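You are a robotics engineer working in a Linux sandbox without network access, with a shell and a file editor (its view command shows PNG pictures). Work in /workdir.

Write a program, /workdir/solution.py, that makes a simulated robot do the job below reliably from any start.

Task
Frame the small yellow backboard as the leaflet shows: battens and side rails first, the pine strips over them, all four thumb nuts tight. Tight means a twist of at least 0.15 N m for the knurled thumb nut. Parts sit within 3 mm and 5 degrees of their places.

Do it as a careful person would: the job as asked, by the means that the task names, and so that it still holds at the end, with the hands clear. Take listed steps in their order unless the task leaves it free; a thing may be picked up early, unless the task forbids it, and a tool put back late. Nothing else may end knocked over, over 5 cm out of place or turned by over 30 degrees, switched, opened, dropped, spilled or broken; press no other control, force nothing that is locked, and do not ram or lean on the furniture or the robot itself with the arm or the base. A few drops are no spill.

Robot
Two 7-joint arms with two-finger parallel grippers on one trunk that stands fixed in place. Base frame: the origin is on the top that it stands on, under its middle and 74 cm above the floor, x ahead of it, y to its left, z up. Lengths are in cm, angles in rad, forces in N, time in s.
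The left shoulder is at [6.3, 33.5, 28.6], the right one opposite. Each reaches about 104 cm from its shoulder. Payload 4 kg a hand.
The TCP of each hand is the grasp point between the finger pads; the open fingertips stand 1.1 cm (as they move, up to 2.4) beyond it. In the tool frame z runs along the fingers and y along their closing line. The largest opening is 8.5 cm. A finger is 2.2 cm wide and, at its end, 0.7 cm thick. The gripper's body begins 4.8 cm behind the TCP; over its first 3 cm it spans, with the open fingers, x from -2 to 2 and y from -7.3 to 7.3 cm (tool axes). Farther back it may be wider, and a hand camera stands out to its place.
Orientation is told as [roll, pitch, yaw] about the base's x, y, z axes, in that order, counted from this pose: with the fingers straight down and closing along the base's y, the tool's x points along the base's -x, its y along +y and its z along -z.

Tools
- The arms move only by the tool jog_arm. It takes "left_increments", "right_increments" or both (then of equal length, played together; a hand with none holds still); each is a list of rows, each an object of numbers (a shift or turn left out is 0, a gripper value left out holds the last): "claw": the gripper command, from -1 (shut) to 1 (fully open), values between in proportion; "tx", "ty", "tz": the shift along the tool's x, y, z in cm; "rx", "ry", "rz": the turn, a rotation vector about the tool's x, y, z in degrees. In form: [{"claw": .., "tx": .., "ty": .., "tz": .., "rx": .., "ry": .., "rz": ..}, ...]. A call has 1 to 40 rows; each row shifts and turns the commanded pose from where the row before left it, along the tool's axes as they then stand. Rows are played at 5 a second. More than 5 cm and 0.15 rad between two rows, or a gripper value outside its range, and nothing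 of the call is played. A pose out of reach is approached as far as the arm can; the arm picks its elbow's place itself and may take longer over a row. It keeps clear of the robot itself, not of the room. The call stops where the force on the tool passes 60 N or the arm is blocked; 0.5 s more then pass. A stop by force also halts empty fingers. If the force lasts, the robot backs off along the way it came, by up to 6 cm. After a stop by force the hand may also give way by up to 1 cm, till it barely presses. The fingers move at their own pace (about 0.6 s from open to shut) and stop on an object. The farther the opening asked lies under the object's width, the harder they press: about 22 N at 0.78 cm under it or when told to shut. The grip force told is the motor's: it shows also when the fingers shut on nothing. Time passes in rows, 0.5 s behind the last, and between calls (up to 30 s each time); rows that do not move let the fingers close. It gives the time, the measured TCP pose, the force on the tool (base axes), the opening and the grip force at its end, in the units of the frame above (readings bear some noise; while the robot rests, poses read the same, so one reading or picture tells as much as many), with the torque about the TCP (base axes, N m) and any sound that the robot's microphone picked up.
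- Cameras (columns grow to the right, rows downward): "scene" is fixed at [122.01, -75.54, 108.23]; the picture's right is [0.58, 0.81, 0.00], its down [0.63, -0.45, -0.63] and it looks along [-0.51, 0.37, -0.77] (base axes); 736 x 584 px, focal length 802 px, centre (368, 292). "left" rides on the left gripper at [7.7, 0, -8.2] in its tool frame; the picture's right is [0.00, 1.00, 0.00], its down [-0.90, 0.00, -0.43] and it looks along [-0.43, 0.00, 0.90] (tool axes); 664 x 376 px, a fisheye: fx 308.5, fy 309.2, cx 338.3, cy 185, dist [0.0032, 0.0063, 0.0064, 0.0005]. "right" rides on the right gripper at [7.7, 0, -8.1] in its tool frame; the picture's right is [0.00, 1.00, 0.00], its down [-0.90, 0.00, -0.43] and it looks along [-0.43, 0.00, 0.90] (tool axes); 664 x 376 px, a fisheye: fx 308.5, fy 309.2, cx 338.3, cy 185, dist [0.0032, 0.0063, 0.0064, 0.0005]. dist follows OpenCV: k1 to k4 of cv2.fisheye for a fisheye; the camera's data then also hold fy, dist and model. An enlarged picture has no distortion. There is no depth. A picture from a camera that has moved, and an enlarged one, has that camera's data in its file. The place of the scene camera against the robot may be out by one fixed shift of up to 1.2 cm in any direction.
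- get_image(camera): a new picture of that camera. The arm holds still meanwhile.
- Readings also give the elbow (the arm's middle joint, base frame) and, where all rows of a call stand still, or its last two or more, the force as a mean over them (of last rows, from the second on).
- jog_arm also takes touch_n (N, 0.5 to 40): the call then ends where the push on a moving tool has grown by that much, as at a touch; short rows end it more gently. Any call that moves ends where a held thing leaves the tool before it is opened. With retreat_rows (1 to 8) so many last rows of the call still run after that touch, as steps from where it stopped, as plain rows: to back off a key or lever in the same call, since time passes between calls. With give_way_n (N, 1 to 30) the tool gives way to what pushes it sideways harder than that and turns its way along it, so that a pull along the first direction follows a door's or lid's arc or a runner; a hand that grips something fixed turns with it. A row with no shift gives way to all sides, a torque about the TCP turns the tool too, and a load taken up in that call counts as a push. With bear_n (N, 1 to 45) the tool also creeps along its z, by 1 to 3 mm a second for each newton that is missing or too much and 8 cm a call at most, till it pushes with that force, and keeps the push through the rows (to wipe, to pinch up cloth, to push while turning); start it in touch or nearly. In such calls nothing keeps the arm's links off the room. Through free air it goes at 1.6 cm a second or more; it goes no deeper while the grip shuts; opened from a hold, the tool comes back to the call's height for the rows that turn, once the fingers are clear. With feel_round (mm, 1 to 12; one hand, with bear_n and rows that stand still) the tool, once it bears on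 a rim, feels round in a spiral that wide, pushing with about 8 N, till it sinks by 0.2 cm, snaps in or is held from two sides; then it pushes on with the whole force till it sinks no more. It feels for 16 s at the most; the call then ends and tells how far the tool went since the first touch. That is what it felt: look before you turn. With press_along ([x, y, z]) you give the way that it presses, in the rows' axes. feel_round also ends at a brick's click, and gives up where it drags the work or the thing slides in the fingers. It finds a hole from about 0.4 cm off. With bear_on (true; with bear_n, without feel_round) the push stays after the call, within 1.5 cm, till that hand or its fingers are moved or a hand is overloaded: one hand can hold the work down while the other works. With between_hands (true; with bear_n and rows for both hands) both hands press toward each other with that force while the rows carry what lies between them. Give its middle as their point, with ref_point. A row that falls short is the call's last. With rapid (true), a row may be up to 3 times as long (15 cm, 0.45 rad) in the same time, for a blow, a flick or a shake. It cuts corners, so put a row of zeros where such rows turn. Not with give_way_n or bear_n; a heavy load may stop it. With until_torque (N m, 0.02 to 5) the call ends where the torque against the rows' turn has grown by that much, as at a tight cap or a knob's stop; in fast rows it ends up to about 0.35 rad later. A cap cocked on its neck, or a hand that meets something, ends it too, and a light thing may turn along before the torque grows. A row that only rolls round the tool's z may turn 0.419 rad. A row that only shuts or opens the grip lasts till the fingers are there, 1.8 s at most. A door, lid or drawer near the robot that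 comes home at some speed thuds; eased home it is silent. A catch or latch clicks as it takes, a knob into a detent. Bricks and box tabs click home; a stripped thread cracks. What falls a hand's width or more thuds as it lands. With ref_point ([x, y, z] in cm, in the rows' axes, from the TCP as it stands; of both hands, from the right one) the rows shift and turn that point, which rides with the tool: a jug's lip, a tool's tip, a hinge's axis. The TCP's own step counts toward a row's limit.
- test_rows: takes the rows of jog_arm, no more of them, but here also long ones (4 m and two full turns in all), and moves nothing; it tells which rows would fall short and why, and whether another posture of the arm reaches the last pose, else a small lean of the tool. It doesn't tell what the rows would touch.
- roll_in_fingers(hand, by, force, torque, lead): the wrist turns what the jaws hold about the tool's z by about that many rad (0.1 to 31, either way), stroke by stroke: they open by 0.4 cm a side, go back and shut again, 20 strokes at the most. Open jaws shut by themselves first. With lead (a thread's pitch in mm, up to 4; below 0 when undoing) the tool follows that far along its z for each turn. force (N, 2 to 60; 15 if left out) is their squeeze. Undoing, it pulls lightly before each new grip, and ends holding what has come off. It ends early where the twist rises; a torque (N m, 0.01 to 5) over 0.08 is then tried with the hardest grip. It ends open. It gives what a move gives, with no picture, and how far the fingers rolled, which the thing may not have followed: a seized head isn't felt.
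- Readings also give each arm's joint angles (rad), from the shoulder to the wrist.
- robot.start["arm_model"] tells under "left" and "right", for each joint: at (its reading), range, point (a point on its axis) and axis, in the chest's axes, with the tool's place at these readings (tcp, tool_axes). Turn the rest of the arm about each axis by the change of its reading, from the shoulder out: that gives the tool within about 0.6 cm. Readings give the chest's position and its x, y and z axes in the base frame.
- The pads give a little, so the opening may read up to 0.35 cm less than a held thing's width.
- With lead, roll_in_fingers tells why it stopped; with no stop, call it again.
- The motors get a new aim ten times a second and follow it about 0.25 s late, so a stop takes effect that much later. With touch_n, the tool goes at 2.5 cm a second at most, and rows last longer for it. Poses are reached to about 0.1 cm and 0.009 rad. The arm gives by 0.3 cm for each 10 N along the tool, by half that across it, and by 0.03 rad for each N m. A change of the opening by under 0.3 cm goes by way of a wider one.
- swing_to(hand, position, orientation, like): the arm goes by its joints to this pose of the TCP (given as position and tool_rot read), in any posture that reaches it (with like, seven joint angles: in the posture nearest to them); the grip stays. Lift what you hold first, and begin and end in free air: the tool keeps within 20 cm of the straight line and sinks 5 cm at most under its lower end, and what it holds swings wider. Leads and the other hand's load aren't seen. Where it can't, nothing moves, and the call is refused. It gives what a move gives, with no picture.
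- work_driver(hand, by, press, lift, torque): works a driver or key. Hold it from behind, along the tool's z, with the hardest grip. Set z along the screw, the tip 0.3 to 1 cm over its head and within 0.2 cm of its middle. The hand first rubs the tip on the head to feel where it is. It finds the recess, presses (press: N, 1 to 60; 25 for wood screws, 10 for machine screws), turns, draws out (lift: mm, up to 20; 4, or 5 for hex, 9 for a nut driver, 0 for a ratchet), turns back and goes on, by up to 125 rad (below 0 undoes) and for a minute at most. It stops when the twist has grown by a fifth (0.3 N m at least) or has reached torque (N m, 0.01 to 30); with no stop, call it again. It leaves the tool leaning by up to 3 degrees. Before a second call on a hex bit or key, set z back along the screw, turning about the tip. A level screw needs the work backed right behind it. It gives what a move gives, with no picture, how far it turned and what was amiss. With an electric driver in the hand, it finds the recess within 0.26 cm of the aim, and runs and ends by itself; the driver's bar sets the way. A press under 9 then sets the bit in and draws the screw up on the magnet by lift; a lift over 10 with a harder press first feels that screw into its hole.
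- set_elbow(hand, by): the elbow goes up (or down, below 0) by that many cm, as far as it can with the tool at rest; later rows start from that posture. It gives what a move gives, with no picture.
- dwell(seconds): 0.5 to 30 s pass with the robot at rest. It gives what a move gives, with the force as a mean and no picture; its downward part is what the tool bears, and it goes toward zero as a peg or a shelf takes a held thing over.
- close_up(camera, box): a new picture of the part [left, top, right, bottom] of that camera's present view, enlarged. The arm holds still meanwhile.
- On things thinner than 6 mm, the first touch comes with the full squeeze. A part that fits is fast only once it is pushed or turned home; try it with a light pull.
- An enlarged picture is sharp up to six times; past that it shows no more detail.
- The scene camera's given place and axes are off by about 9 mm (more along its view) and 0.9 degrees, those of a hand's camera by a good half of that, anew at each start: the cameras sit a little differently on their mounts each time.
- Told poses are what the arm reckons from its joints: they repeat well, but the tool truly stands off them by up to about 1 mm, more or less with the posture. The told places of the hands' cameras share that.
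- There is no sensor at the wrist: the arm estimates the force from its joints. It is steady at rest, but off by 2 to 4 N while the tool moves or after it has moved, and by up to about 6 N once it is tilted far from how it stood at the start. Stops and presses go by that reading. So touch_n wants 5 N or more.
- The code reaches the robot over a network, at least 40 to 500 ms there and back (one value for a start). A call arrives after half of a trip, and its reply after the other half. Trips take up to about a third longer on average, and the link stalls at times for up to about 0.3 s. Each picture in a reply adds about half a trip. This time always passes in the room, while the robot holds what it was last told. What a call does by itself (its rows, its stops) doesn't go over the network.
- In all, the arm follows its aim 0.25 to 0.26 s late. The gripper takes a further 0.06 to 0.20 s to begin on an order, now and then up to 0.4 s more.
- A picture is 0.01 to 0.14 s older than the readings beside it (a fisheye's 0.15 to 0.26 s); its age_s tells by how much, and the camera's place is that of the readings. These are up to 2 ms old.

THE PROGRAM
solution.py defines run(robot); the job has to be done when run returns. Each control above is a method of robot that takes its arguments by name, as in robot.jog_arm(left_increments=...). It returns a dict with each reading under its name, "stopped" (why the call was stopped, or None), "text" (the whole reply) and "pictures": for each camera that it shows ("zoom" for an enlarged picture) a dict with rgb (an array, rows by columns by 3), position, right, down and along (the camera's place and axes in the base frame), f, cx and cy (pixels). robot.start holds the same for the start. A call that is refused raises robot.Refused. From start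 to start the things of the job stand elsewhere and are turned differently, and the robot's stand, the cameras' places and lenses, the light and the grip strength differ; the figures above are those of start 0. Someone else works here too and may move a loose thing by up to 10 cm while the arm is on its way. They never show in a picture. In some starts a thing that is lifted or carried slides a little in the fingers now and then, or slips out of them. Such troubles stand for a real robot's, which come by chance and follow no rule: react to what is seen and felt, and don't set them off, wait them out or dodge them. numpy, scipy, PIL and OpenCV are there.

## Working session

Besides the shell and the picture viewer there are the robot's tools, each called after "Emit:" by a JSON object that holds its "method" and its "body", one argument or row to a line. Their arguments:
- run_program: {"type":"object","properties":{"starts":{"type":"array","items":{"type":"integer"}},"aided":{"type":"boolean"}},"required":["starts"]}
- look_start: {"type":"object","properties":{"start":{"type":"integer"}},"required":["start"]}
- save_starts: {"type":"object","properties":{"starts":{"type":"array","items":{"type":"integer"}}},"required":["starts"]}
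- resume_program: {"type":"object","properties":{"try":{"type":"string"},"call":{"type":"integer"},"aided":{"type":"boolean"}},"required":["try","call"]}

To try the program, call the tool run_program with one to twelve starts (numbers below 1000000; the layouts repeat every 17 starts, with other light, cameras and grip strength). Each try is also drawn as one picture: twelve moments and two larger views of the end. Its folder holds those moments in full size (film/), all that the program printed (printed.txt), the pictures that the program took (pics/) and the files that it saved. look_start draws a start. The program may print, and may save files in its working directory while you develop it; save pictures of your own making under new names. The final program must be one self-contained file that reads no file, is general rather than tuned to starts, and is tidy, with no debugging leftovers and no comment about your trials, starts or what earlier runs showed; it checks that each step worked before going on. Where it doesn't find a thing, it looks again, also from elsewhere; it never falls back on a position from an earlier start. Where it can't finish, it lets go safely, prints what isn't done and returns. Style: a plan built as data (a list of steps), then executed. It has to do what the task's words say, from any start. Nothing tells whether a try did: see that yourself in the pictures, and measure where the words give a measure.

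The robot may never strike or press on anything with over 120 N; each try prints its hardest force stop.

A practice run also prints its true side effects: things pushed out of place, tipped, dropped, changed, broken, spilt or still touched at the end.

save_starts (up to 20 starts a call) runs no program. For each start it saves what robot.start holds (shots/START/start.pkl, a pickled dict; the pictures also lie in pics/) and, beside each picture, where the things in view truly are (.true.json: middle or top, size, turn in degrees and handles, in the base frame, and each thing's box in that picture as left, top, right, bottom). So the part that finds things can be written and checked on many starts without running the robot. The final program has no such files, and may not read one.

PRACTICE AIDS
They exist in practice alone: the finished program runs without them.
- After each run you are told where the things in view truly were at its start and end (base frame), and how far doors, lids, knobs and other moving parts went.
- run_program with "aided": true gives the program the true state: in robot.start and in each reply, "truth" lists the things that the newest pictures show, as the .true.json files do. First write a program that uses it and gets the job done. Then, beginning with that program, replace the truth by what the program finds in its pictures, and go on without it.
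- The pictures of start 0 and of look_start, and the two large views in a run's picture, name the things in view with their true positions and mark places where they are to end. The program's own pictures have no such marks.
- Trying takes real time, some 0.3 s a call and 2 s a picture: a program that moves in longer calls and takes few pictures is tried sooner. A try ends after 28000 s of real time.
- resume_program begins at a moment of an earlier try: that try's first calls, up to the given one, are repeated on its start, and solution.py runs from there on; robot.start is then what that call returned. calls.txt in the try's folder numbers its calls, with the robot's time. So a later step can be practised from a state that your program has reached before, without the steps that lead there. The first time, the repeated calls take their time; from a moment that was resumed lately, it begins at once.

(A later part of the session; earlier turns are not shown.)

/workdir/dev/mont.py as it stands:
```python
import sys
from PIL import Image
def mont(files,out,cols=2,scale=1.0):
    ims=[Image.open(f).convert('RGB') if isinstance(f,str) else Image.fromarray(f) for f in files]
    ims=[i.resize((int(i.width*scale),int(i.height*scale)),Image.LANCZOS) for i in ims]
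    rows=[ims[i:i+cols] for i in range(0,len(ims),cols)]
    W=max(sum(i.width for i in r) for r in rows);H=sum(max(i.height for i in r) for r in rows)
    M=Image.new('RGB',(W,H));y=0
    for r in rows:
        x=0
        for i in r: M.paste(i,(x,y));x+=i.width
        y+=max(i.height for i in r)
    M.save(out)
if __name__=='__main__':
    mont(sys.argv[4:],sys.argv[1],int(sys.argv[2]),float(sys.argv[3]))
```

```bash
cd /workdir; sed -n 1,330p src/g_job.py
```

```text
# ---------------------------------------------------------------- the job

# Where the camera stands to look the table over: place, yaw, lean, roll.
SURVEY = [((52, -28, 38), 90, 0, 0), ((41, -20, 43), 180, -9, 0), ((29, -8, 40), 270, 0, -11), ((52, -7, 36), 270, 0, 0),
          ((58, -21, 43), 180, 10, 0), ((85, -19, 43), 190, 22, 0), ((80, -30, 40), 130, 25, 0)]
HOME, HOME_JOINTS = [52, -26, 30], [0.15, 0.45, 0, 1.4, 0, 1.3, -1.7]
MIDDLE = (55, -20)  # where there is room to turn a held bar
ATTEMPTS = 10
GUARD = 9.0         # the push (N) that ends a move which should touch nothing
TIGHT = 0.28        # the twist (N m) that the nuts get
PITCH = 1.0         # of their thread (mm)
STUD = Shape()
STUD.rods.append((0, 0, 0.3, -0.95, -0.15, ROUND))
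STUD.add_circle(np.zeros(3), 0.2, 1, ROUND, 16)


def viewpoint(place, yaw, lean=0, roll=0):
    return drawn_in(tool_pose(place, yaw, lean, roll) @ frame(place=-CAMERA))


def slot(step):
    """A part's place in the backboard's frame."""
    return shift(step.x, step.y, step.z) @ turn('z', step.turn)


def engagement(step):
    """How far over its place a part first meets its pegs."""
    kind = KINDS[step.kind]
    return (STUD_TOP if kind.stud_holes or step.kind == 'nut' else DOWEL_TOP) - step.z + kind.size[2] / 2


def handiest(poses, yaw=130):
    """The pose that leaves the last joint most room, with the camera away from the leaflet."""
    return min(poses, key=lambda pose: abs(posture(pose)[0, 3] - yaw))


def upright(place):
    """The tool straight down at a place, turned so that the wrist has a whole stroke before it."""
    return handiest([tool_pose(place, yaw) for yaw in range(0, 360, 5)], 160)


class Job:
    def __init__(self, robot):
        self.hand = Hand(robot)
        self.board = self.work_board = None
        self.loose, self.done = [], []
        self.part = self.held = self.width = None   # the part in the hand, its pose there, its width

    # ---- what stands where

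    def supports(self):
        return Boxes([TABLE] + (self.work_board.boxes() + self.board.boxes()[:1] if self.work_board else []))

    def obstacles(self, but=None, extra=()):
        """The pegs, the parts, the rest of the robot, and the slope where the leaflet stands."""
        if self.work_board is None:
            return Boxes([*ROBOT, LEFT_HAND])
        leaflet = (self.work_board.pose @ shift(y=WORK_BOARD_SIZE[1] / 2 + 3.5) @ turn('x', -18) @ shift(0, 6, 13),
                   np.array([30.0, 6.0, 15.0]))
        boxes = [box for part in self.loose if part is not but for box in part.boxes()[:4]]
        return Boxes([*boxes, *self.board.boxes()[1:], *ROBOT, LEFT_HAND, leaflet, *extra])

    def occluders(self, but=None):
        things = [thing for thing in self.loose + [self.board] if thing is not but and thing.score > 0]
        return [box for thing in things for box in thing.boxes()] + ROBOT

    def missing(self):
        kinds = [step.kind for step in PLAN if step.action == 'fit' and step not in self.done]
        for part in self.loose + ([self.part] if self.hand.holding else []):
            if part.score > 0 and part.kind in kinds:
                kinds.remove(part.kind)
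        return kinds

    def rest(self, part, views):
        """Moves the part along the line of sight till it touches the surface that it is nearest to."""
        lowest = apply(part.pose, part_points(part))[:, 2].min()
        if not self.lay_level(part, views) and lowest < FACE + 0.45:
            floor = min((0, WORK_BOARD_SIZE[2], FACE), key=lambda height: abs(height - lowest))
            sight = part.place - np.mean([view.pose[:3, 3] for view in views], axis=0)
            part.pose = frame(place=sight * (floor - lowest) / sight[2]) @ part.pose

    def lay_level(self, part, views):
        """Lays the part's pose level on what is under it; returns whether the views agree with that."""
        _, width, height = KINDS[part.kind].size
        if tilt(part.pose) < 35:
            roll = 180 * (part.kind == 'nut' and part.pose[2, 2] < 0)
        elif tilt(part.pose) > 70 and part.kind != 'nut':
            roll, height = 90, width
        else:
            return False
        lying = apply(part.pose, part.shape.core)
        floor = 0.0
        for board, size in ((self.work_board, WORK_BOARD_SIZE), (self.board, BACKBOARD_SIZE)):
            beyond = (abs(apply(invert(board.pose), lying)[:, :2]) - np.array(size[:2]) / 2).max(axis=1)
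            if beyond[len(beyond) // 2] < 0:
                floor = board.place[2]
            elif beyond.min() < 1.0:
                return False
        eye = views[-1].pose[:3, 3]
        place = eye + (part.place - eye) * (floor + height / 2 - eye[2]) / (part.place[2] - eye[2])
        level = Thing(part.kind, part.shape, frame(place=place) @ turn('z', heading(part.pose)) @ turn('x', roll))
        freedom = np.array([3, 0.04, 3, 0.002, 0.3, 0.002]) if roll == 90 else LEVEL * (1, 1, 2, 1, 1, 1)
        if fit(level, views, FINE, freedom, self.occluders(part)) > part.score - 0.05:
            part.pose, part.score = level.pose, level.score
        return part.pose is level.pose

    def search(self, views, heights=(2.3,)):
        """Seeks the missing parts in the views; each one found replaces a doubted one."""
        known = [part for part in self.loose if part.score > 0]
        found = find_parts(views, self.missing(), known, self.board, heights)
        for part in found:
            doubted = [old for old in self.loose if old.score == 0 and old.kind == part.kind]
            if doubted:
                self.loose.remove(min(doubted, key=lambda old: norm(old.place - part.place)))
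            self.loose.append(part)
            self.rest(part, views)
        return found

    def recheck(self, parts, views):
        """Measures the parts anew, and doubts those that are no longer where they were."""
        for part in parts:
            others, freedom = self.occluders(part), LOOSE * (1, 1, 1, 0.4, 0.4, 1)
            steady, *tries = (Thing(part.kind, part.shape, part.pose @ turn('x', roll))
                              for roll in ((0, 0, 180) if part.kind == 'nut' else (0, 0)))
            fit(steady, views, COARSE[2:], STEADY, others)
            fit(steady, views, FINE[2:], freedom, others)
            for free in tries:
                fit(free, views, COARSE, freedom, others)
            fresh = max(steady, *tries, key=lambda thing: thing.score + 0.03 * (thing is steady))
            if fresh.score > LIKELY:
                part.pose, part.score = fresh.pose, fresh.score
                self.rest(part, views)
            else:
                part.score = 0

    def survey(self, attempt=0):
        """Looks the whole table over, at each attempt from other places, and finds everything anew."""
        aside = (0, 0, 0) if attempt == 0 else (attempt % 3 * 1.5, 2 * (-1) ** attempt, -2)
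        twist = 12 * (-1) ** attempt * (attempt > 0)
        views = []
        for place, yaw, lean, roll in SURVEY:
            self.travel(viewpoint(np.add(place, aside), yaw + twist, lean, roll), WIDE_OPEN)
            views.append(self.hand.look(WIDE))
        if self.board is None:
            self.calibrate(views)
        elif not self.refit_board(views):
            self.find_board(views)
        self.work_board = self.work_board or find_work_board(views, self.board.boxes() + ROBOT)
        if self.work_board is None:
            raise Setback('the work board was not found')
        self.loose = []
        self.search(views, (2.3, 3.5, 4.8, 6.0, 7.2))
        if not self.done:
            fit_mount([self.board] + [part for part in self.loose if tilt(part.pose) < 0.5], views, self.hand.mount)

    def calibrate(self, views):
        """Finds the backboard, and from several sightings of it, how the camera really sits."""
        sightings = {}
        for error in (0, -1, 1, -2, 2):
            for view in views:
                board = view not in sightings and find_backboard(view, BACKBOARD, [FACE + error])
                if board and board.score > 0.68:
                    sightings[view] = board
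            if len(sightings) >= 3:
                break
        if len(sightings) < 2:
            raise Setback('the backboard was not found')
        self.board = agree(list(sightings.items()), self.hand.mount)
        rate(self.board, views)

    def refit_board(self, views):
        board = Thing('backboard', self.board.shape, self.board.pose)
        if fit(board, views, COARSE, LEVEL * (1, 1, 3, 1, 1, 1), self.occluders(self.board)) > FOUND:
            self.board = board
        return self.board is board

    def find_board(self, views):
        boards = [find_backboard(view, self.board.shape, FACE + np.array([0, 1.8, 3.0])) for view in views]
        boards = [board for board in boards if board]
        if not boards:
            raise Setback('the backboard was not found')
        best = max(boards, key=lambda board: board.score)
        level = shift(*best.place[:2], FACE) @ turn('z', heading(best.pose))
        self.board.pose = nearest_twin(level, self.board.pose)
        self.refit_board(views)

    def overlook(self):
        """Measures the backboard from above, and seeks it if it has been moved."""
        yaw = np.clip(heading(self.hand.pose @ DOWN) % 360, 80, 280)
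        place = self.board.place + (0, 0, 33) + 9 * tool_pose((0, 0, 0), yaw)[:3, 0]
        self.travel(viewpoint(place, yaw), None if self.hand.holding else WIDE_OPEN)
        view = self.hand.look(WIDE)
        if self.hand.holding:
            view.gripper += self.part.shape.boxes_at(self.hand.pose @ self.held)
        if not self.refit_board([view]):
            self.find_board([view])
        return view

    def sight(self, step):
        """The step's part if it is on its pegs, and how far its highest end stands over its place."""
        nut = step.kind == 'nut'
        view = self.overlook() if step.action == 'fit' else None
        place = self.board.pose @ slot(step)
        if nut:
            self.travel(upright(place[:3, 3]) @ shift(-1.5, 0, -6.5), WIDE_OPEN)
            view = self.hand.look(CLOSE)
        stances = [(0, 0), (0.6, 0)] if nut else [(0, 0), (-1.2, 0), (0.8, -3), (0.8, 3), (engagement(step), 0)]
        tries = [Thing(step.kind, SHAPES[step.kind], place @ shift(z=z) @ turn('y', pitch)) for z, pitch in stances]
        for part in tries:
            if fit(part, [view], COARSE[1:], LOOSE * (1, 1, 1, 0.1, 0.2, 0.3), self.occluders()) > 0.85:
                break
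        part = max(tries, key=lambda part: part.score)
        error = to_twist(invert(place) @ part.pose)
        if part.score < 0.6 or norm(error[:2]) > 0.7 or error[2] < -0.5 or norm(error[3:]) > 0.2:
            return None, None
        return part, error[2] + abs(error[4]) * KINDS[step.kind].size[0] / 2

    # ---- moving about

    def route(self, goal, opening):
        """Poses that lead to the goal clear of everything, no higher over things than it takes."""
        start = self.hand.pose
        points = gripper_points(round(max(self.hand.opening, opening or 0), 1))[::2]
        if self.hand.holding:
            points = np.vstack([points, apply(self.held, part_points(self.part))])
        around = self.supports(), self.obstacles()

        def room(pose):
            return min(boxes.clearance(apply(pose, points)) for boxes in around)

        def is_clear(first, last):
            count = int(5 + norm(last[:3, 3] - first[:3, 3]) / 1.5 + abs(np.diff(posture([first, last])[:, 3])[0]) / 6)
            return all(room(pose) > need for pose in between(first, last, np.linspace(0, 1, count)))

        need = min(1.0, room(start) - 0.1, room(goal) - 0.1)
        for rise, round_about in sorted(itertools.product((0, 1.5, 3, 4.5, 6, 8, 11, 15, 20), (0, 5)), key=sum):
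            height = min(start[2, 3], goal[2, 3]) + rise
            poses = [drawn_in(shift(z=height - pose[2, 3]) @ pose) if height > pose[2, 3] + 0.01 else pose
                     for pose in (start, goal)]
            if round_about:
                poses[1:1] = [frame(pose[:3, :3], (*MIDDLE, pose[2, 3])) for pose in poses]
            if in_reach(poses[1:-1]).all() and all(map(is_clear, poses, poses[1:])):
                return [pose for pose in poses if pose is not start and pose is not goal] + [goal]
        raise Setback('there is no clear way for the hand')

    def travel(self, goal, opening=None):
        hand = self.hand
        hand.lift_elbow()
        hand.move(*self.route(goal, opening), opening=opening)
        if 0.6 < norm(hand.pose[:3, 3] - goal[:3, 3]) < 4.0:
            hand.move(goal)
        if norm(hand.pose[:3, 3] - goal[:3, 3]) > 2.0:
            raise Setback('the arm fell short')

    def swing_home(self):
        self.hand.call('swing_to', hand='right', position=HOME, orientation=[0, 0, np.pi / 2], like=HOME_JOINTS)

    def go_home(self):
        """Brings the empty hand high over the work, with the arm in its usual posture."""
        hand = self.hand
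        with contextlib.suppress(Setback):
            self.travel(tool_pose(HOME, 90), WIDE_OPEN)
        if hand.pose[2, 3] < HOME[2] - 2:
            hand.rise(HOME[2] - hand.pose[2, 3], step=3)
        self.swing_home()

    def get_ready(self):
        """Parks the left hand high up beside the leaflet and brings the right one over the work."""
        hand = self.hand
        hand.call('jog_arm', **{
            side + '_increments': [{'tz': float(hand.pose_of(side)[2, 3] - height) / 8}] * 8
            for side, height in (('left', 40), ('right', 38))})
        left = hand.pose_of('left')
        way = left[:3, :3].T @ (LEFT_PARK - left[:3, 3])
        count = int(norm(way) / 4) + 1
        hand.call('jog_arm', left_increments=[dict(zip(('tx', 'ty', 'tz'), map(float, way / count)))] * count)
        self.swing_home()

    def free_hand(self):
        """Lays down what the hand holds, and draws it up from the work."""
        hand = self.hand
        if hand.holding:
            self.set_down()
        elif hand.pose[2, 3] < 12:
            hand.let_go(max(hand.opening, 3.4))
            hand.move(approach(hand.pose, 5), step=1.5)

    # ---- taking a part

    def grasps(self, part):
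        return plan_grasps(part, self.supports(), self.obstacles(part), self.hand.pose)

    def grasp_for(self, part):
        for grasp in itertools.islice(self.grasps(part), 25):
            if self.hand.can_follow(lookout(grasp.pose), approach(grasp.pose, 3), grasp.pose):
                return grasp
        return None

    def choose(self, step):
        """The part of the step's kind that is handiest to take."""
        place = apply(self.board.pose, (step.x, step.y, 0))
        parts = [part for part in self.loose if part.kind == step.kind and part.score > 0]
        if not parts:
            raise Setback(f'no {step.kind} is in sight')
        return min(parts, key=lambda part: next((grasp.cost for grasp in self.grasps(part)), 99)
                   + norm(part.place - place) / 30)

    def look_closely(self, part, pose):
        """Measures the part from over a grasp pose; returns it, or the one found in its stead."""
        self.travel(lookout(pose), WIDE_OPEN)
        views = [self.hand.look(TALL)]
        if part.kind == 'nut' and tilt(part.pose) > 8:
            pivot = frame(place=part.place)
            twists = (-70, 70) if posture(pose)[0, 3] > 180 else (70, -70)
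            others = [shift(z=4) @ pivot @ turn('z', twist) @ invert(pivot) @ lookout(pose) for twist in twists]
            for other in [other for other in others if in_reach(other)[0]][:1]:
                self.travel(other)
                views.append(self.hand.look(TALL))
        near = [other for other in self.loose if other is part
                or other.score > 0 and Boxes(other.boxes()).clearance([part.place]) < 5
                and views[0].shows(apply(other.pose, other.shape.core)).mean() > 0.7]
        self.recheck(near, views)
        for other in [part] + self.search(views):
            if other.kind == part.kind and other.score > 0:
                return other
        raise Setback(f'the {part.kind} is no longer where it was')

    def drag(self, part, pose, way):
        """Sets the shut fingers on top of the part and draws it along."""
```

```bash
cd /workdir; sed -n 331,800p src/g_job.py
```

```text
        hand = self.hand
        self.travel(shift(z=1.5) @ pose, 0.0)
        hand.move(shift(z=-0.5) @ pose, step=0.4, touch_n=5.0)
        poses = [frame(place=way / norm(way) * length) @ hand.pose for length in np.arange(0, norm(way) + 0.9, 0.3)]
        hand.jog(rows_through(poses), bear_n=6.0, press_along=(-hand.pose[2, :3]).tolist())
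        hand.rise(3.0)
        part.pose = frame(place=way) @ part.pose

    def size_up(self, part):
        """Looks closely at the part, and makes room round it if need be; returns it and its grasp."""
        looked_from = None
        for _ in range(9):
            grasp = self.grasp_for(part)
            drag = None if grasp else plan_drag(part, self.work_board, self.supports(), self.obstacles(part))
            if not (grasp or drag):
                break
            pose = grasp.pose if grasp else drag[0]
            if looked_from is None or norm(looked_from[:3, 3] - pose[:3, 3]) > 5:
                looked_from, part = pose, self.look_closely(part, pose)
            elif grasp:
                return part, grasp
            else:
                self.drag(part, *drag)
                looked_from = None
        raise Setback(f'there is no way to take the {part.kind}')

    def pick(self, part):
        """Takes the part, lifts it, and looks how it lies in the fingers."""
        hand = self.hand
        part, grasp = self.size_up(part)
        self.travel(approach(grasp.pose, 3.0), grasp.opening)
        hand.settle(approach(grasp.pose, 3.0), 0, 0.08 if part.kind == 'nut' else 0.15)
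        if hand.move(grasp.pose, step=0.6, touch_n=GUARD) and hand.pose[2, 3] > grasp.pose[2, 3] + 0.4:
            raise Setback(f'the fingers met something on the way to the {part.kind}')
        self.held = invert(hand.pose) @ grasp.pose @ grasp.held
        hand.pinch(retreat(grasp.opening) > 0)
        if hand.opening < grasp.width - 0.6:
            raise Setback(f'the fingers missed the {part.kind}')
        self.loose.remove(part)
        self.part, self.width, hand.holding = part, grasp.width, True
        hand.rise(1.2, step=0.3)
        hand.rise(1.8, step=0.8)
        self.measure_held(hand.look(CLOSE if part.kind == 'nut' else TALL))

    def measure_held(self, view):
        """Finds the part in the fingers again, in case it has slid; returns it if it is seen."""
        kind, tool = self.part.kind, self.hand.pose
        if self.hand.opening < 0.6:
            self.hand.holding = False
            raise Setback(f'the {kind} slipped out of the fingers')
        if kind == 'nut':
            freedom = np.array([0.4, 0.4, 0.3, 0.1, 0.1, 0.01])
            starts = [move @ self.held for move in (np.eye(4), shift(-0.5), shift(0.5), shift(z=0.5))]
            starts += [frame(place=self.held[:3, 3]) @ turn('y', pitch) @ frame(self.held[:3, :3])
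                       for pitch in (-20, 20, -45, 45)]
        else:
            freedom = np.array([0.6, 0.15, 0.4, 0.02, 0.08, 0.02])
            starts = [turn('y', pitch) @ self.held for pitch in (0, -10, 10)]
            starts += [self.held @ shift(slide) for slide in sorted(np.r_[-10:0, 1:11], key=abs)]
        tries = []
        for start in starts:
            part = Thing(kind, self.part.shape if kind == 'nut' else self.part.shape.without(END), tool @ start)
            if fit(part, [view], COARSE[1:] + FINE[-1:], freedom) > 0.8 and not tries:
                break
            tries.append(part)
        else:
            part = max(tries, key=lambda part: rate(Thing(kind, self.part.shape, part.pose), [view]) + part.score
                       - 0.03 * norm(part.place - tries[0].place))
        if part.score < 0.6:
            return None
        self.held = invert(tool) @ part.pose
        return part

    def set_down(self):
        """Lays the held part flat on a free spot of the work board."""
        hand, part = self.hand, self.part
        obstacles = self.obstacles(extra=self.board.boxes()[:1])
        landings = plan_landings(part, self.held, self.width, self.work_board, obstacles, hand.pose)
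        pose = next((pose for pose in itertools.islice(landings, 0, 200, 10)
                     if hand.can_follow(shift(z=3) @ pose, pose)), None)
        if pose is None:
            raise Setback(f'there is no room to lay the {part.kind} down')
        self.travel(shift(z=2.5) @ pose)
        hand.move(pose, step=0.5, touch_n=6.0)
        lying = hand.pose @ self.held
        hand.let_go(hand.opening + 1.4)
        hand.move(hand.pose @ shift(z=-3.0), shift(z=2) @ hand.pose @ shift(z=-3.0), step=1.0)
        flat = shift(*lying[:2, 3], WORK_BOARD_SIZE[2] + KINDS[part.kind].size[2] / 2) @ turn('z', heading(lying))
        part.pose = flat if tilt(lying) < 70 else lying
        self.loose.append(part)

    def take(self, step):
        """Ends with a part for the step in the hand, gripped fit to be put in its place."""
        self.pick(self.choose(step))
        for _ in range(4):
            if is_handy(self.part, self.held):
                return
            self.set_down()
            self.pick(self.part)
        raise Setback(f'the {step.kind} does not come to lie flat')

    # ---- putting a part in its place

    def seats(self, step):
        """The tool's poses that hold the part in its place, one for each way round."""
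        place = self.board.pose @ slot(step)
        held = self.held if self.held[2, 2] < 0 else self.held @ turn('x', 180)
        return [place @ turn('z', angle) @ invert(held) for angle in range(0, 360, 5 if step.kind == 'nut' else 180)]

    def line_up(self, step):
        """Looks at the held part and its pegs in one picture; returns the tool's pose for its place."""
        hand, nut = self.hand, step.kind == 'nut'
        rise = STUD_TOP + 1.0 - step.z + KINDS[step.kind].size[2] / 2
        for _ in range(3):
            inward = self.board.pose[:3, :3] @ np.array([-step.x, -step.y, 0]) / np.hypot(step.x, step.y)
            seat = handiest(self.seats(step), 160 if nut else 130)
            self.travel(frame(place=(0, 0, rise) + (-1.8 * seat[:3, 0] if nut else 3.6 * inward)) @ seat)
            view = hand.look(CLOSE if nut else TALL)
            part = self.measure_held(view)
            if part is None or not is_handy(part, self.held):
                raise Setback(f'the {step.kind} has shifted in the fingers')
            if nut:
                expected = self.board.pose @ shift(step.x, step.y, STUD_TOP)
                thing = Thing('stud', STUD, expected)
                fit(thing, [view], FINE, np.array([0.3, 0.3, 0.03, 0.002, 0.002, 0.01]), part.boxes())
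            else:
                expected = self.board.pose
                thing = Thing('backboard', self.board.shape, expected)
                fit(thing, [view], COARSE[2:], np.array([0.3, 0.3, 0.1, 0.002, 0.002, 0.004]),
                    part.boxes() + self.occluders(self.board))
            self.last=thing
            if thing.score > (0.2 if nut else 0.4) and norm(thing.place - expected[:3, 3]) < 0.4:
                seat = max(self.seats(step), key=lambda pose: pose[:3, 0] @ seat[:3, 0])
                return thing.pose @ invert(expected) @ seat
            self.overlook()
        raise Setback('the pegs are not seen where they should be')

    def hover(self, step, lever, tolerance):
        """Brings the held part just over its pegs; returns the tool's height for its place."""
        hand, seat = self.hand, self.line_up(step)
        above = shift(z=engagement(step) + 0.4) @ seat
        hand.move(shift(z=hand.pose[2, 3] - above[2, 3]) @ above, above, step=0.8)
        hand.settle(above, lever, tolerance)
        return seat[2, 3]

    def press_home(self, step, floor):
        """Pushes the held bar down till the tool is at this height; returns whether it is on its pegs.

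        A bar that goes between two others is shaken lengthwise while its ends pass their edges.
        """
        hand, kind = self.hand, KINDS[step.kind]
        along = (self.board.pose @ slot(step))[:3, 0]
        for _ in range(3):
            gap, sways, poses = hand.pose[2, 3] - floor, itertools.cycle((0.3, 0, -0.3, 0)), [hand.pose]
            height = gap
            while height > -0.2:
                between_edges = kind.stud_holes is None and abs(height - kind.size[2]) < 0.4
                height -= 0.07 if between_edges else 0.3
                poses.append(frame(place=between_edges * next(sways) * along + (0, 0, height - gap)) @ poses[0])
            hand.jog(rows_through(poses), touch_n=15.0)
            if hand.pose[2, 3] - floor > 0.3:
                hand.bear_down(18.0, 8, feel_round=3.0)
            if hand.pose[2, 3] - floor < 0.3:
                break
        return hand.pose[2, 3] - floor < engagement(step) - 0.45

    def release(self):
        self.hand.let_go(3.9)
        self.hand.rise(4.0)

    def slide_on(self, step):
        """Pushes the held bar down over its pegs and lets go of it."""
        kind = KINDS[step.kind]
        for _ in range(3):
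            if self.press_home(step, self.hover(step, kind.stud_holes or kind.dowel_holes, 0.06)):
                return self.release()
            self.hand.rise(1.2, step=0.5)
        raise Setback(f'the {step.kind} does not go over its pegs')

    def press_again(self, step, bar):
        """Grips a bar that hangs on its pegs and pushes it down."""
        hand = self.hand
        reach = TIP + 0.4 - KINDS[step.kind].size[2] / 2
        pose = handiest([tool_pose(bar.place + (0, 0, reach), heading(bar.pose) + half) for half in (0, 180)])
        self.travel(shift(z=4) @ pose, 4.4)
        hand.move(pose, step=0.6, touch_n=GUARD)
        hand.pinch(False)
        self.press_home(step, hand.pose[2, 3] - bar.place[2] + self.board.place[2] + step.z)
        self.release()

    def run_down(self, step):
        """Turns the nut between the fingers down its stud till it is tight, and lets go of it."""
        hand = self.hand
        hand.holding = False
        for _ in range(6):
            tight = hand.call('roll_in_fingers', hand='right', by=31, force=15, torque=TIGHT, lead=PITCH)
            if hand.opening < 2.6:
                hand.let_go(3.6)
                hand.unwind()
                break
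            hand.unwind()
            if tight:
                return self.release()
            hand.lift_elbow()
            hand.move(tool_pose((*hand.pose[:2, 3], self.board.place[2] + step.z + TIP - 0.1),
                                heading(hand.pose @ DOWN)), step=0.5)
        raise Setback('the nut does not get tight')

    def screw_on(self, step):
        """Sets the held nut on its stud and turns it down."""
        hand = self.hand
        for _ in range(3):
            floor = self.hover(step, 0, 0.04)
            hand.bear_down(5.0, 6)
            if hand.pose[2, 3] - floor > engagement(step) - 0.15:
                hand.bear_down(8.0, 5, feel_round=3.0)
            if 0.3 < hand.pose[2, 3] - floor < engagement(step) - 0.15:
                return self.run_down(step)
            hand.rise(floor + engagement(step) + 1.0 - hand.pose[2, 3], step=0.5)
        raise Setback('the nut does not go onto its stud')

    def tighten(self, step, nut):
        """Grips a nut that is on its stud and turns it on."""
        pose = upright(nut.place + (0, 0, TIP - 0.3))
        self.travel(shift(z=2.5) @ pose, 4.2)
        self.hand.settle(shift(z=2.5) @ pose, 0, 0.1)
        self.hand.move(pose, step=0.6, touch_n=GUARD)
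        self.run_down(step)

    # ---- the steps

    def carry_out(self, step, attempt):
        """One attempt at a step.  After a failed one, the part may be anywhere, in its place too."""
        nut, part = step.kind == 'nut', None
        if attempt:
            self.free_hand()
            self.go_home()
        if step.action == 'tighten':
            if attempt:
                self.overlook()
            part, _ = self.sight(step)
            if part is None:
                raise Setback('the nut is not on its stud')
            self.tighten(step, part)
        else:
            if attempt and self.work_board:
                part, _ = self.sight(step)
            if part is None:
                if attempt or self.work_board is None:
                    self.survey(attempt)
                self.take(step)
                (self.screw_on if nut else self.slide_on)(step)
        for _ in range(3):
            part, gap = self.sight(step)
            if part is None:
                break
            if gap < (0.2 if nut else 0.65):
                return
            (self.tighten if nut else self.press_again)(step, part)
        raise Setback(f'the {step.kind} does not sit in its place')

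    def see_to(self, step):
        """Tries a step till it has worked; returns whether it has."""
        for attempt in range(ATTEMPTS):
            try:
                self.carry_out(step, attempt)
            except Setback as setback:
                print(f'{step.action} {step.kind}: {setback}')
                continue
            if step.action == 'fit':
                self.board.shape = self.board.shape.joined(SHAPES[step.kind], slot(step))
            self.done.append(step)
            return True
        return False

    def withdraw(self):
        """Leaves the hand empty and clear of the work."""
        for _ in range(3):
            try:
                self.free_hand()
                return self.go_home()
            except Setback as setback:
                print(f'withdrawing: {setback}')


def run(robot):
    job = Job(robot)
    try:
        job.get_ready()
        all(job.see_to(step) for step in PLAN)
    except Setback as setback:
        print(f'getting ready: {setback}')
    job.withdraw()
    left = [f'{step.action} {step.kind}' for step in PLAN if step not in job.done]
    print('Not done: ' + ', '.join(left) if left else 'The backboard is framed and all four nuts are tight.')
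```

```bash
cd /workdir; cat dev/trace.py dev/x2.py dev/x3.py dev/f0.py dev/ed.py dev/build.sh; cat dev/t4.py; cat dev/v5.py; cat dev/lg.sh dev/lq.sh; nproc
```

```text
# ================= dev tracing =================
import pickle as _pk, time as _tm, traceback as _tb
_OUT=open('out.txt','w'); _T0=_tm.time(); _PICS=[]; _JOB=[None]; _N=[0]
def P(*a):
    print(*a,file=_OUT,flush=True)
def F(x,d=2): return np.array2string(np.round(np.asarray(x,float),d)+0.,separator=',',max_line_width=200,suppress_small=True).replace(' ','')
def D(p): return f'{p.kind}{F(p.place)} h{heading(p.pose):.1f} T{tilt(p.pose):.0f} s{p.score:.2f}'
def TP(T):
    q=posture(T)[0]; return f'{F(T[:3,3])} yaw{(q[3]+q[1])%360:.1f} l{q[4]:.1f} r{q[5]:.1f} d{q[6]:.0f}'
class _Spy:
    def __init__(s,r): s.r=r; s.start=r.start; s.Refused=r.Refused
    def __getattr__(s,n):
        def f(**k):
            t=_tm.time(); _N[0]+=1
            try: r=getattr(s.r,n)(**k)
            except Exception as e: P('   #%d'%_N[0],n,'EXC',repr(e)[:300]); raise
            rows=k.get('right_increments'); opt={a:b for a,b in k.items() if a not in('right_increments','left_increments','press_along','camera','hand')}
            if n=='close_up': _PICS.append(dict(pic=r['pictures']['zoom'],tool=_JOB[0].hand.pose,opening=_JOB[0].hand.opening,mount=_JOB[0].hand.mount.copy(),call=_N[0],truth=r.get('truth'))); P(f'   #{_N[0]} PIC {len(_PICS)-1}')
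            elif n=='test_rows':
                if 'every row' not in r['text']: P(f'   #{_N[0]} test',r['text'][:300].replace('\n',' | '))
            elif 'right_position' in r:
                T=frame(Rotation.from_euler('xyz',r['right_tool_rot']).as_matrix(),r['right_position'])@DOWN
                ex=' | '.join(l for l in r['text'].split('\n') if not l.startswith(('left','right','chest','time_s')) and l.strip())
                P(f'   #{_N[0]} {n[:4]}{len(rows) if rows else ""}',opt or '',TP(T),'F'+F(r['right_ft_force'],0),'Mz%.2f'%r['right_moment'][2],'o%.2f'%r['right_opening'],'q'+F(r['right_joint angles'],1),'t%.0f/%.0f'%(r['time_s'],_tm.time()-_T0),ex[:400])
            return r
        return f
def _wrap(name,after=None,before=None):
    g=getattr(Job,name)
    def f(self,*a,**k):
        _JOB[0]=self
        if before: P(before(self,*a))
        try: r=g(self,*a,**k)
        except Setback as e: P(' !!',name,e); raise
        if after: P(after(self,r,*a))
        return r
    setattr(Job,name,f)
_wrap('get_ready',lambda s,r:'left elbow '+F(s.hand.readings['left_elbow'])+F(s.hand.readings['left_position']))
_NM={'small yellow backboard':'backboard','yellow frame batten':'batten','brown side rail':'side rail','short pine cover strip':'short strip','long pine cover strip':'long strip','knurled thumb nut':'nut'}
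def _cmp(s):
    T={}
    for p in _PICS[-7:]:
        t=p['truth'] or []
        for x in (t['things'] if isinstance(t,dict) else t):
            if x['name'] in _NM and not any(k[0]==_NM[x['name']] and norm(np.subtract(k[1],x['centre']))<.3 for k in T): T[(_NM[x['name']],tuple(x['centre']))]=x
    out=[]; known=s.loose+[Thing(st.kind,None,s.board.pose@slot(st)) for st in s.done]
    for (k,c),x in T.items():
        if k!='backboard' and not any(p.kind==k and norm(p.place-c)<.45 for p in known): out.append(f' MISSED {k}{F(c)} yaw{x["yaw"]} T{x["tilt"]}')
    for p in s.loose if T else []:
        if not any(p.kind==k and norm(p.place-c)<.45 for k,c in T): out.append(' GHOST '+D(p))
    return ''.join('\n'+o for o in out)
_wrap('survey',lambda s,r,*a:'SURVEY mount'+F(to_twist(s.hand.mount),3)+' '+D(s.board)+' '+D(s.work_board)+'\n  '+'\n  '.join(D(p) for p in s.loose)+_cmp(s))
def _save(s,step,attempt):
    if s.work_board: _pk.dump(dict(board=s.board.pose,wb=s.work_board.pose,loose=[(p.kind,p.pose,p.score) for p in s.loose],done=[PLAN.index(d) for d in s.done],mount=s.hand.mount),open(f'state{_N[0]}.pkl','wb'))
    return f'=== STEP {PLAN.index(step)} {step.action} {step.kind} attempt {attempt} after call {_N[0]}'
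_wrap('carry_out',before=_save)
def _H(s): return F(s.held[:3,3])+' rot'+F(np.degrees(to_twist(nearest_twin(s.held@(DOWN if s.held[2,2]<0 else np.eye(4)),np.eye(4)))[3:]),1)
_wrap('drag',before=lambda s,p,T,w:f' DRAG {D(p)} by {F(w)} at {TP(T)}')
_wrap('grasp_for',lambda s,g,p:f' NO GRASP {D(p)}' if g is None else f' grasp {D(p)} -> c{g.cost:.1f} {TP(g.pose)} o{g.opening} skew{(heading(g.pose@g.held)-heading(p.pose)+90)%180-90:.0f} x{g.held[0,3]:.1f}')
_wrap('recheck',lambda s,r,ps,v:' recheck '+'; '.join(D(p) for p in ps))
_wrap('search',lambda s,r,*v:' search '+'; '.join(D(p) for p in r)+' missing '+str(s.missing()))
_wrap('measure_held',lambda s,r,v:' held '+_H(s)+(f' s{r.score:.2f}' if r else ' UNSEEN')+f' handy={is_handy(s.part,s.held)}',lambda s,v:' held before '+_H(s))
_wrap('line_up',lambda s,r,st:' line_up '+TP(r)+' vs board '+F(handiest(s.seats(st))[:3,3])+f' s{s.last.score:.2f}')
_wrap('overlook',lambda s,r:' overlook '+D(s.board))
_wrap('sight',lambda s,r,st:' SIGHT '+D(r[0])+f' gap{r[1]:.2f} err'+F(to_twist(invert(s.board.pose@slot(st))@r[0].pose),2) if r[0] else ' SIGHT none')
_wrap('set_down',lambda s,r:' set down '+D(s.part)); _wrap('pick'); _wrap('press_again',before=lambda *a:' PRESS AGAIN')
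def restore(job,file):
    d=_pk.load(open(file,'rb')); job.hand.mount[:]=d['mount']; sh=BACKBOARD
    job.done=[PLAN[i] for i in d['done']]
    for st in job.done[:12]: sh=sh.joined(SHAPES[st.kind],slot(st))
    job.board=Thing('backboard',sh,d['board'],1); job.work_board=Thing('work board',WORK_BOARD,d['wb'],1)
    job.loose=[Thing(k,SHAPES[k],p,s) for k,p,s in d['loose']]; _JOB[0]=job
_run=run
def traced(body):
    def run(robot):
        try: body(_Spy(robot))
        except BaseException as e:
            P(_tb.format_exc()); print('CRASH',repr(e)[:200])
        finally:
            for p in _PICS: p['pic']=dict(p['pic'],rgb=cv2.imencode('.jpg',p['pic']['rgb'][...,::-1],[1,96])[1])
            _pk.dump(_PICS,open('views.pkl','wb')); P('END real %.0f cpu %.0f'%(_tm.time()-_T0,_tm.process_time()))
    return run
run=traced(_run)
def _body(robot):
    job=Job(robot); job.get_ready(); job.survey()
    far=max([p for p in job.loose if p.kind!='nut'],key=lambda p:p.place[0]); near=min([p for p in job.loose if p.kind!='nut'],key=lambda p:p.place[0])
    todo=[far]+([near] if near.place[0]<14 else [])+[p for p in job.loose if p.kind=='nut' and (tilt(p.pose)>8 or p.place[0]<16)]
    for part in todo:
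        P('=== FETCH',D(part),'after call',_N[0])
        try:
            job.pick(part)
            for i in range(4):
                h=is_handy(job.part,job.held); job.set_down()
                if h or part.kind!='nut': break
                job.pick(job.part)
            print('ok',part.kind,i)
        except Setback as e:
            print(part.kind,e); job.free_hand()
run=traced(_body)
FULL=globals().get('FULL',1)
_rd=Job.run_down; _sg=Job.sight
def _short(self,step):
    if CORNERS.index((step.x,step.y))<FULL: return _rd(self,step)
    self.hand.holding=False
    self.hand.call('roll_in_fingers',hand='right',by=3,force=15,torque=TIGHT,lead=PITCH); self.release()
def _sight(self,step):
    p,g=_sg(self,step)
    if step.kind=='nut' and p is not None and CORNERS.index((step.x,step.y))>=FULL: g=0
    return p,g
Job.run_down=_short; Job.sight=_sight
PLAN=PLAN[:12+FULL]
def _measure(job):
    step=PLAN[8]; nut,_=job.sight(step); h=job.hand
    pose=upright(nut.place+(0,0,TIP-0.3)); job.travel(shift(z=2.5)@pose,4.2); h.settle(shift(z=2.5)@pose,0,0.1); h.move(pose,step=0.6)
    for grip in (0,1):
        P('MEASURE grip',grip)
        if grip: h.pinch(False)
        for d in [1]*4+[-1]*10+[-3]*5+([3]*12 if grip else []):
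            h.robot.r.jog_arm(right_increments=[{'rz':d},{}]); r=h.robot.r.jog_arm(right_increments=[{},{},{}]); _N[0]+=2; h.readings.update(r)
            print('%d:%.1f/%.2f'%(d,heading(h.pose@DOWN),r['right_moment'][2]),end=' ',file=_OUT)
        P('')
    job.release()
def _body(robot):
    job=Job(robot); job.get_ready()
    ok=all(job.see_to(step) for step in PLAN)
    if ok and FULL: _measure(job)
    job.withdraw(); print('done',len(job.done))
run=traced(_body)
FULL=0
def sub(f,a,b):
    f='/workdir/'+f; s=open(f).read(); assert s.count(a)==1,(f,a,s.count(a)); open(f,'w').write(s.replace(a,b))
def cut(f,a,b,new):
    f='/workdir/'+f; s=open(f).read(); assert s.count(a)==1,(f,a); i=s.index(a); j=s.index(b,i+1) if b else len(s); open(f,'w').write(s[:i]+new+s[j:])
#!/bin/bash
# usage: dev/build.sh [tail files...]  -> core.py (importable) and solution.py (core + tails)
cd /workdir; cat src/[a-z]_*.py > dev/core.py
if [ "$1" != "-n" ]; then cat dev/core.py "$@" > solution.py; fi
from off import *
class R: start={}
for s in [int(a) for a in sys.argv[1:]] or range(17):
    T=truth(s); j=Job(R()); 
    for k,c,y,t in T:
        if k=='backboard': j.board=Thing(k,BACKBOARD,shift(*c[:2],1.8)@turn('z',y),1)
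        elif k=='work': j.work_board=Thing(k,WORK_BOARD,shift(*c[:2],.9)@turn('z',y),1)
    for k,c,y,t in T:
        if k in SHAPES:
            opts=[frame(place=c)@turn('z',y)@turn('x',t),frame(place=c)@turn('z',y)@turn('x',-t)] if k!='nut' else [frame(place=c)@turn('z',a)@turn('x',t) for a in (0,-90)]
            if 0<t<10 and k!='nut': opts=[frame(place=c)@turn('z',y)@turn('y',a)@turn('x',b) for a in np.arange(-t,t+.1,.5) for b in (-1,1)*np.array(np.sqrt(t*t-a*a))]
            P=max(opts,key=lambda P:j.supports().clearance(apply(P,SHAPES[k].edges[:,:3])))
            j.loose.append(Thing(k,SHAPES[k],P,1))
    now=tool_pose((52,-20,25),150); o=f'L{s}'; t0=time.time()
    for st in PLAN[:12]:
        j.hand.readings={'right_position':now[:3,3],'right_tool_rot':[0,0,2.6]}
        try: p=j.choose(st)
        except Setback: p=None
        if p is None: o+=f' [{st.kind} NONE]'; continue
        g=next(plan_grasps(p,j.supports(),j.obstacles(p),now)); j.loose.remove(p)
        q=posture(g.pose)[0]
        if not is_handy(p,g.held) or g.cost>2:
            L=next(plan_landings(p,g.held,g.width,j.work_board,j.obstacles(extra=j.board.boxes()[:1]),g.pose),None)
            sk=(heading(g.pose@g.held)-heading(p.pose)+90)%180-90
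            o+=f' {p.kind[:2]}({p.place[0]:.0f} c{g.cost:.1f} x{norm(g.held[:2,3]):.0f} y{q[3]+q[1]:.0f} l{q[4]:.0f} r{q[5]:.0f} sk{sk:.0f} o{g.opening}>'+('None' if L is None else '%.0f,%.0f,%.1f T%.0f'%(*(L@g.held)[:3,3],tilt(L@g.held)))+')'
        elif g.cost>1: o+=f' {p.kind[:2]}(D c{g.cost:.1f} o{g.opening})'
        j.board.shape=j.board.shape.joined(p.shape,slot(st))
    print(o,'%.0fs'%(time.time()-t0),flush=True)
from off import *
import re
ims=[]
for r in ('016_start70','016_start77','016_start80','016_start79','013_start53','013_start57','013_start58','012_start53'):
    V=loadv(r); pic=None
    for l in open(f'/workdir/runs/{r}/out.txt'):
        m=re.search(r'PIC (\d+)',l)
        if m: pic=int(m[1])
        if l.startswith(' grasp'): kind=l.split('[')[0][7:]
        if l.startswith(' held [') and kind!='nut' and ('UNSEEN' in l or float(re.search(r' s(0\.\d+)',l)[1])<.7):
            v=V[pic]; a,b=[eval(x) for x in re.findall(r'\[.*?\]',l)]
            out=[]
            for F in (DOWN,np.eye(4)):
                held=frame(Rotation.from_rotvec(np.radians(b)).as_matrix(),a)@F
                for pitch in (0,-10,10):
                    t=Thing(kind,SHAPES[kind].without(END),v.tool@turn('y',pitch)@held); fit(t,[v],COARSE[1:]+FINE[-1:],np.array([0.6, 0.15, 0.4, 0.02, 0.08, 0.02]))
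                    f=Thing(kind,SHAPES[kind],t.pose); rate(f,[v]); s,n=support(f,[v]); d=to_twist(invert(v.tool@held)@t.pose)
                    out.append(f'{t.score:.2f}/{f.score:.2f} {np.round(s[:3],2)}{n[:3]} p{np.degrees(d[4]):.0f}')
                break
            print(r[4:],pic,kind[:4],b,' | '.join(out))
#!/bin/bash
# compact log: dev/lg.sh run [from] [to]
sed -n "${2:-1},${3:-9999}p" runs/$1/out.txt | grep -v -E "PIC|jog_1  |search  missing \[\]|held before" | sed -E 's/ q\[[^]]*\]//; s/ Mz[-0-9.]+//; s/stopped in row ([0-9]+) \(right hand\): the force on the tool changed.*/TOUCH\1/; s/^   //; s/\/[0-9]+ / /' | cut -c1-${W:-200}
#!/bin/bash
# compact log with joints: dev/lq.sh run from to
sed -n "${2:-1},${3:-9999}p" runs/$1/out.txt | grep -v -E "PIC|jog_1  |search  missing \[\]|held before|^  [a-z]" | sed -E 's/ Mz[-0-9.]+//; s/stopped in row ([0-9]+) \(right hand\): the force on the tool changed.*/TOUCH\1/; s/^   //; s/\/[0-9]+ / /; s/\{.position.*\}//; s/stops so far: [0-9]+//' | cut -c1-${W:-200}
2
```

```bash
cd /workdir; cat dev/off.py; ls; ls tries 2>/dev/null | tail -20
```

```text
import sys,pickle,json,time,numpy as np,cv2
sys.path.insert(0,'/workdir/dev')
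from core import *
import core
from mont import mont
DOWN_=np.diag([-1.,1,-1])
def toolpose(s,h='right'): return frame(Rotation.from_euler('xyz',s[h+'_tool_rot']).as_matrix()@DOWN_,s[h+'_position'])
def load(run,mount=None):
    mount=np.eye(4) if mount is None else mount
    L=pickle.load(open(run+'/log.pkl','rb'))
    V=[]
    for l in L:
        if l['cam']=='right' and l['box'] is not None:
            v=View(l['pic'],toolpose(l['state']),l['state']['right_opening'],mount); v.rgb=l['pic']['rgb']; V.append(v)
    return V,mount
NM={'small yellow backboard':'backboard','yellow frame batten':'batten','brown side rail':'side rail','short pine cover strip':'short strip','long pine cover strip':'long strip','knurled thumb nut':'nut','picture frame leaflet':'leaf','frame work board':'work'}
def truth(start):
    t=json.load(open(f'/workdir/shots/{start%17}/pics/000_scene.true.json'))['things']
    return [(NM[x['name']],np.array(x['centre']),x['yaw'],x['tilt']) for x in t]
def draw(v,things,scale=1,others=(),boxes=False):
    im=cv2.resize(v.rgb,None,fx=scale,fy=scale,interpolation=cv2.INTER_CUBIC)
    for t in things:
        m=v.match(t,0.15,others)
        if m is None: continue
        for p,w in zip(v.pixels(m.seen),m.weights):
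            cv2.circle(im,(int((p[0]+.5)*scale),int((p[1]+.5)*scale)),1,(0,0,255) if w>.4 else (255,0,0),-1)
    if boxes:
        for T,h in v.gripper:
            P=v.pixels(apply(invert(v.pose)@T,SIGNS*h))*scale
            for i in range(8):
                for j in (1,2,4):
                    if not i&j and abs(P[[i,i|j]]).max()<5000: cv2.line(im,tuple(P[i].astype(int)),tuple(P[i|j].astype(int)),(0,255,0),1)
    return im
STARTS=[17,19,20,21,22,24,26,28,29,30,31,32]
def loadv(run):
    L=pickle.load(open(f'/workdir/runs/{run}/views.pkl','rb')); V=[]
    class Lazy(list):
        def __getitem__(s,i):
            l=list.__getitem__(s,i)
            pic=dict(l['pic'],rgb=cv2.imdecode(l['pic']['rgb'],1)[...,::-1].copy())
            v=View(pic,l['tool'],l['opening'],l['mount'].copy()); v.rgb=pic['rgb']; v.call=l['call']; v.opening=l['opening']; return v
    return Lazy(L)
dev
out.txt
pics
runs
shots
solution.py
src
start0
```

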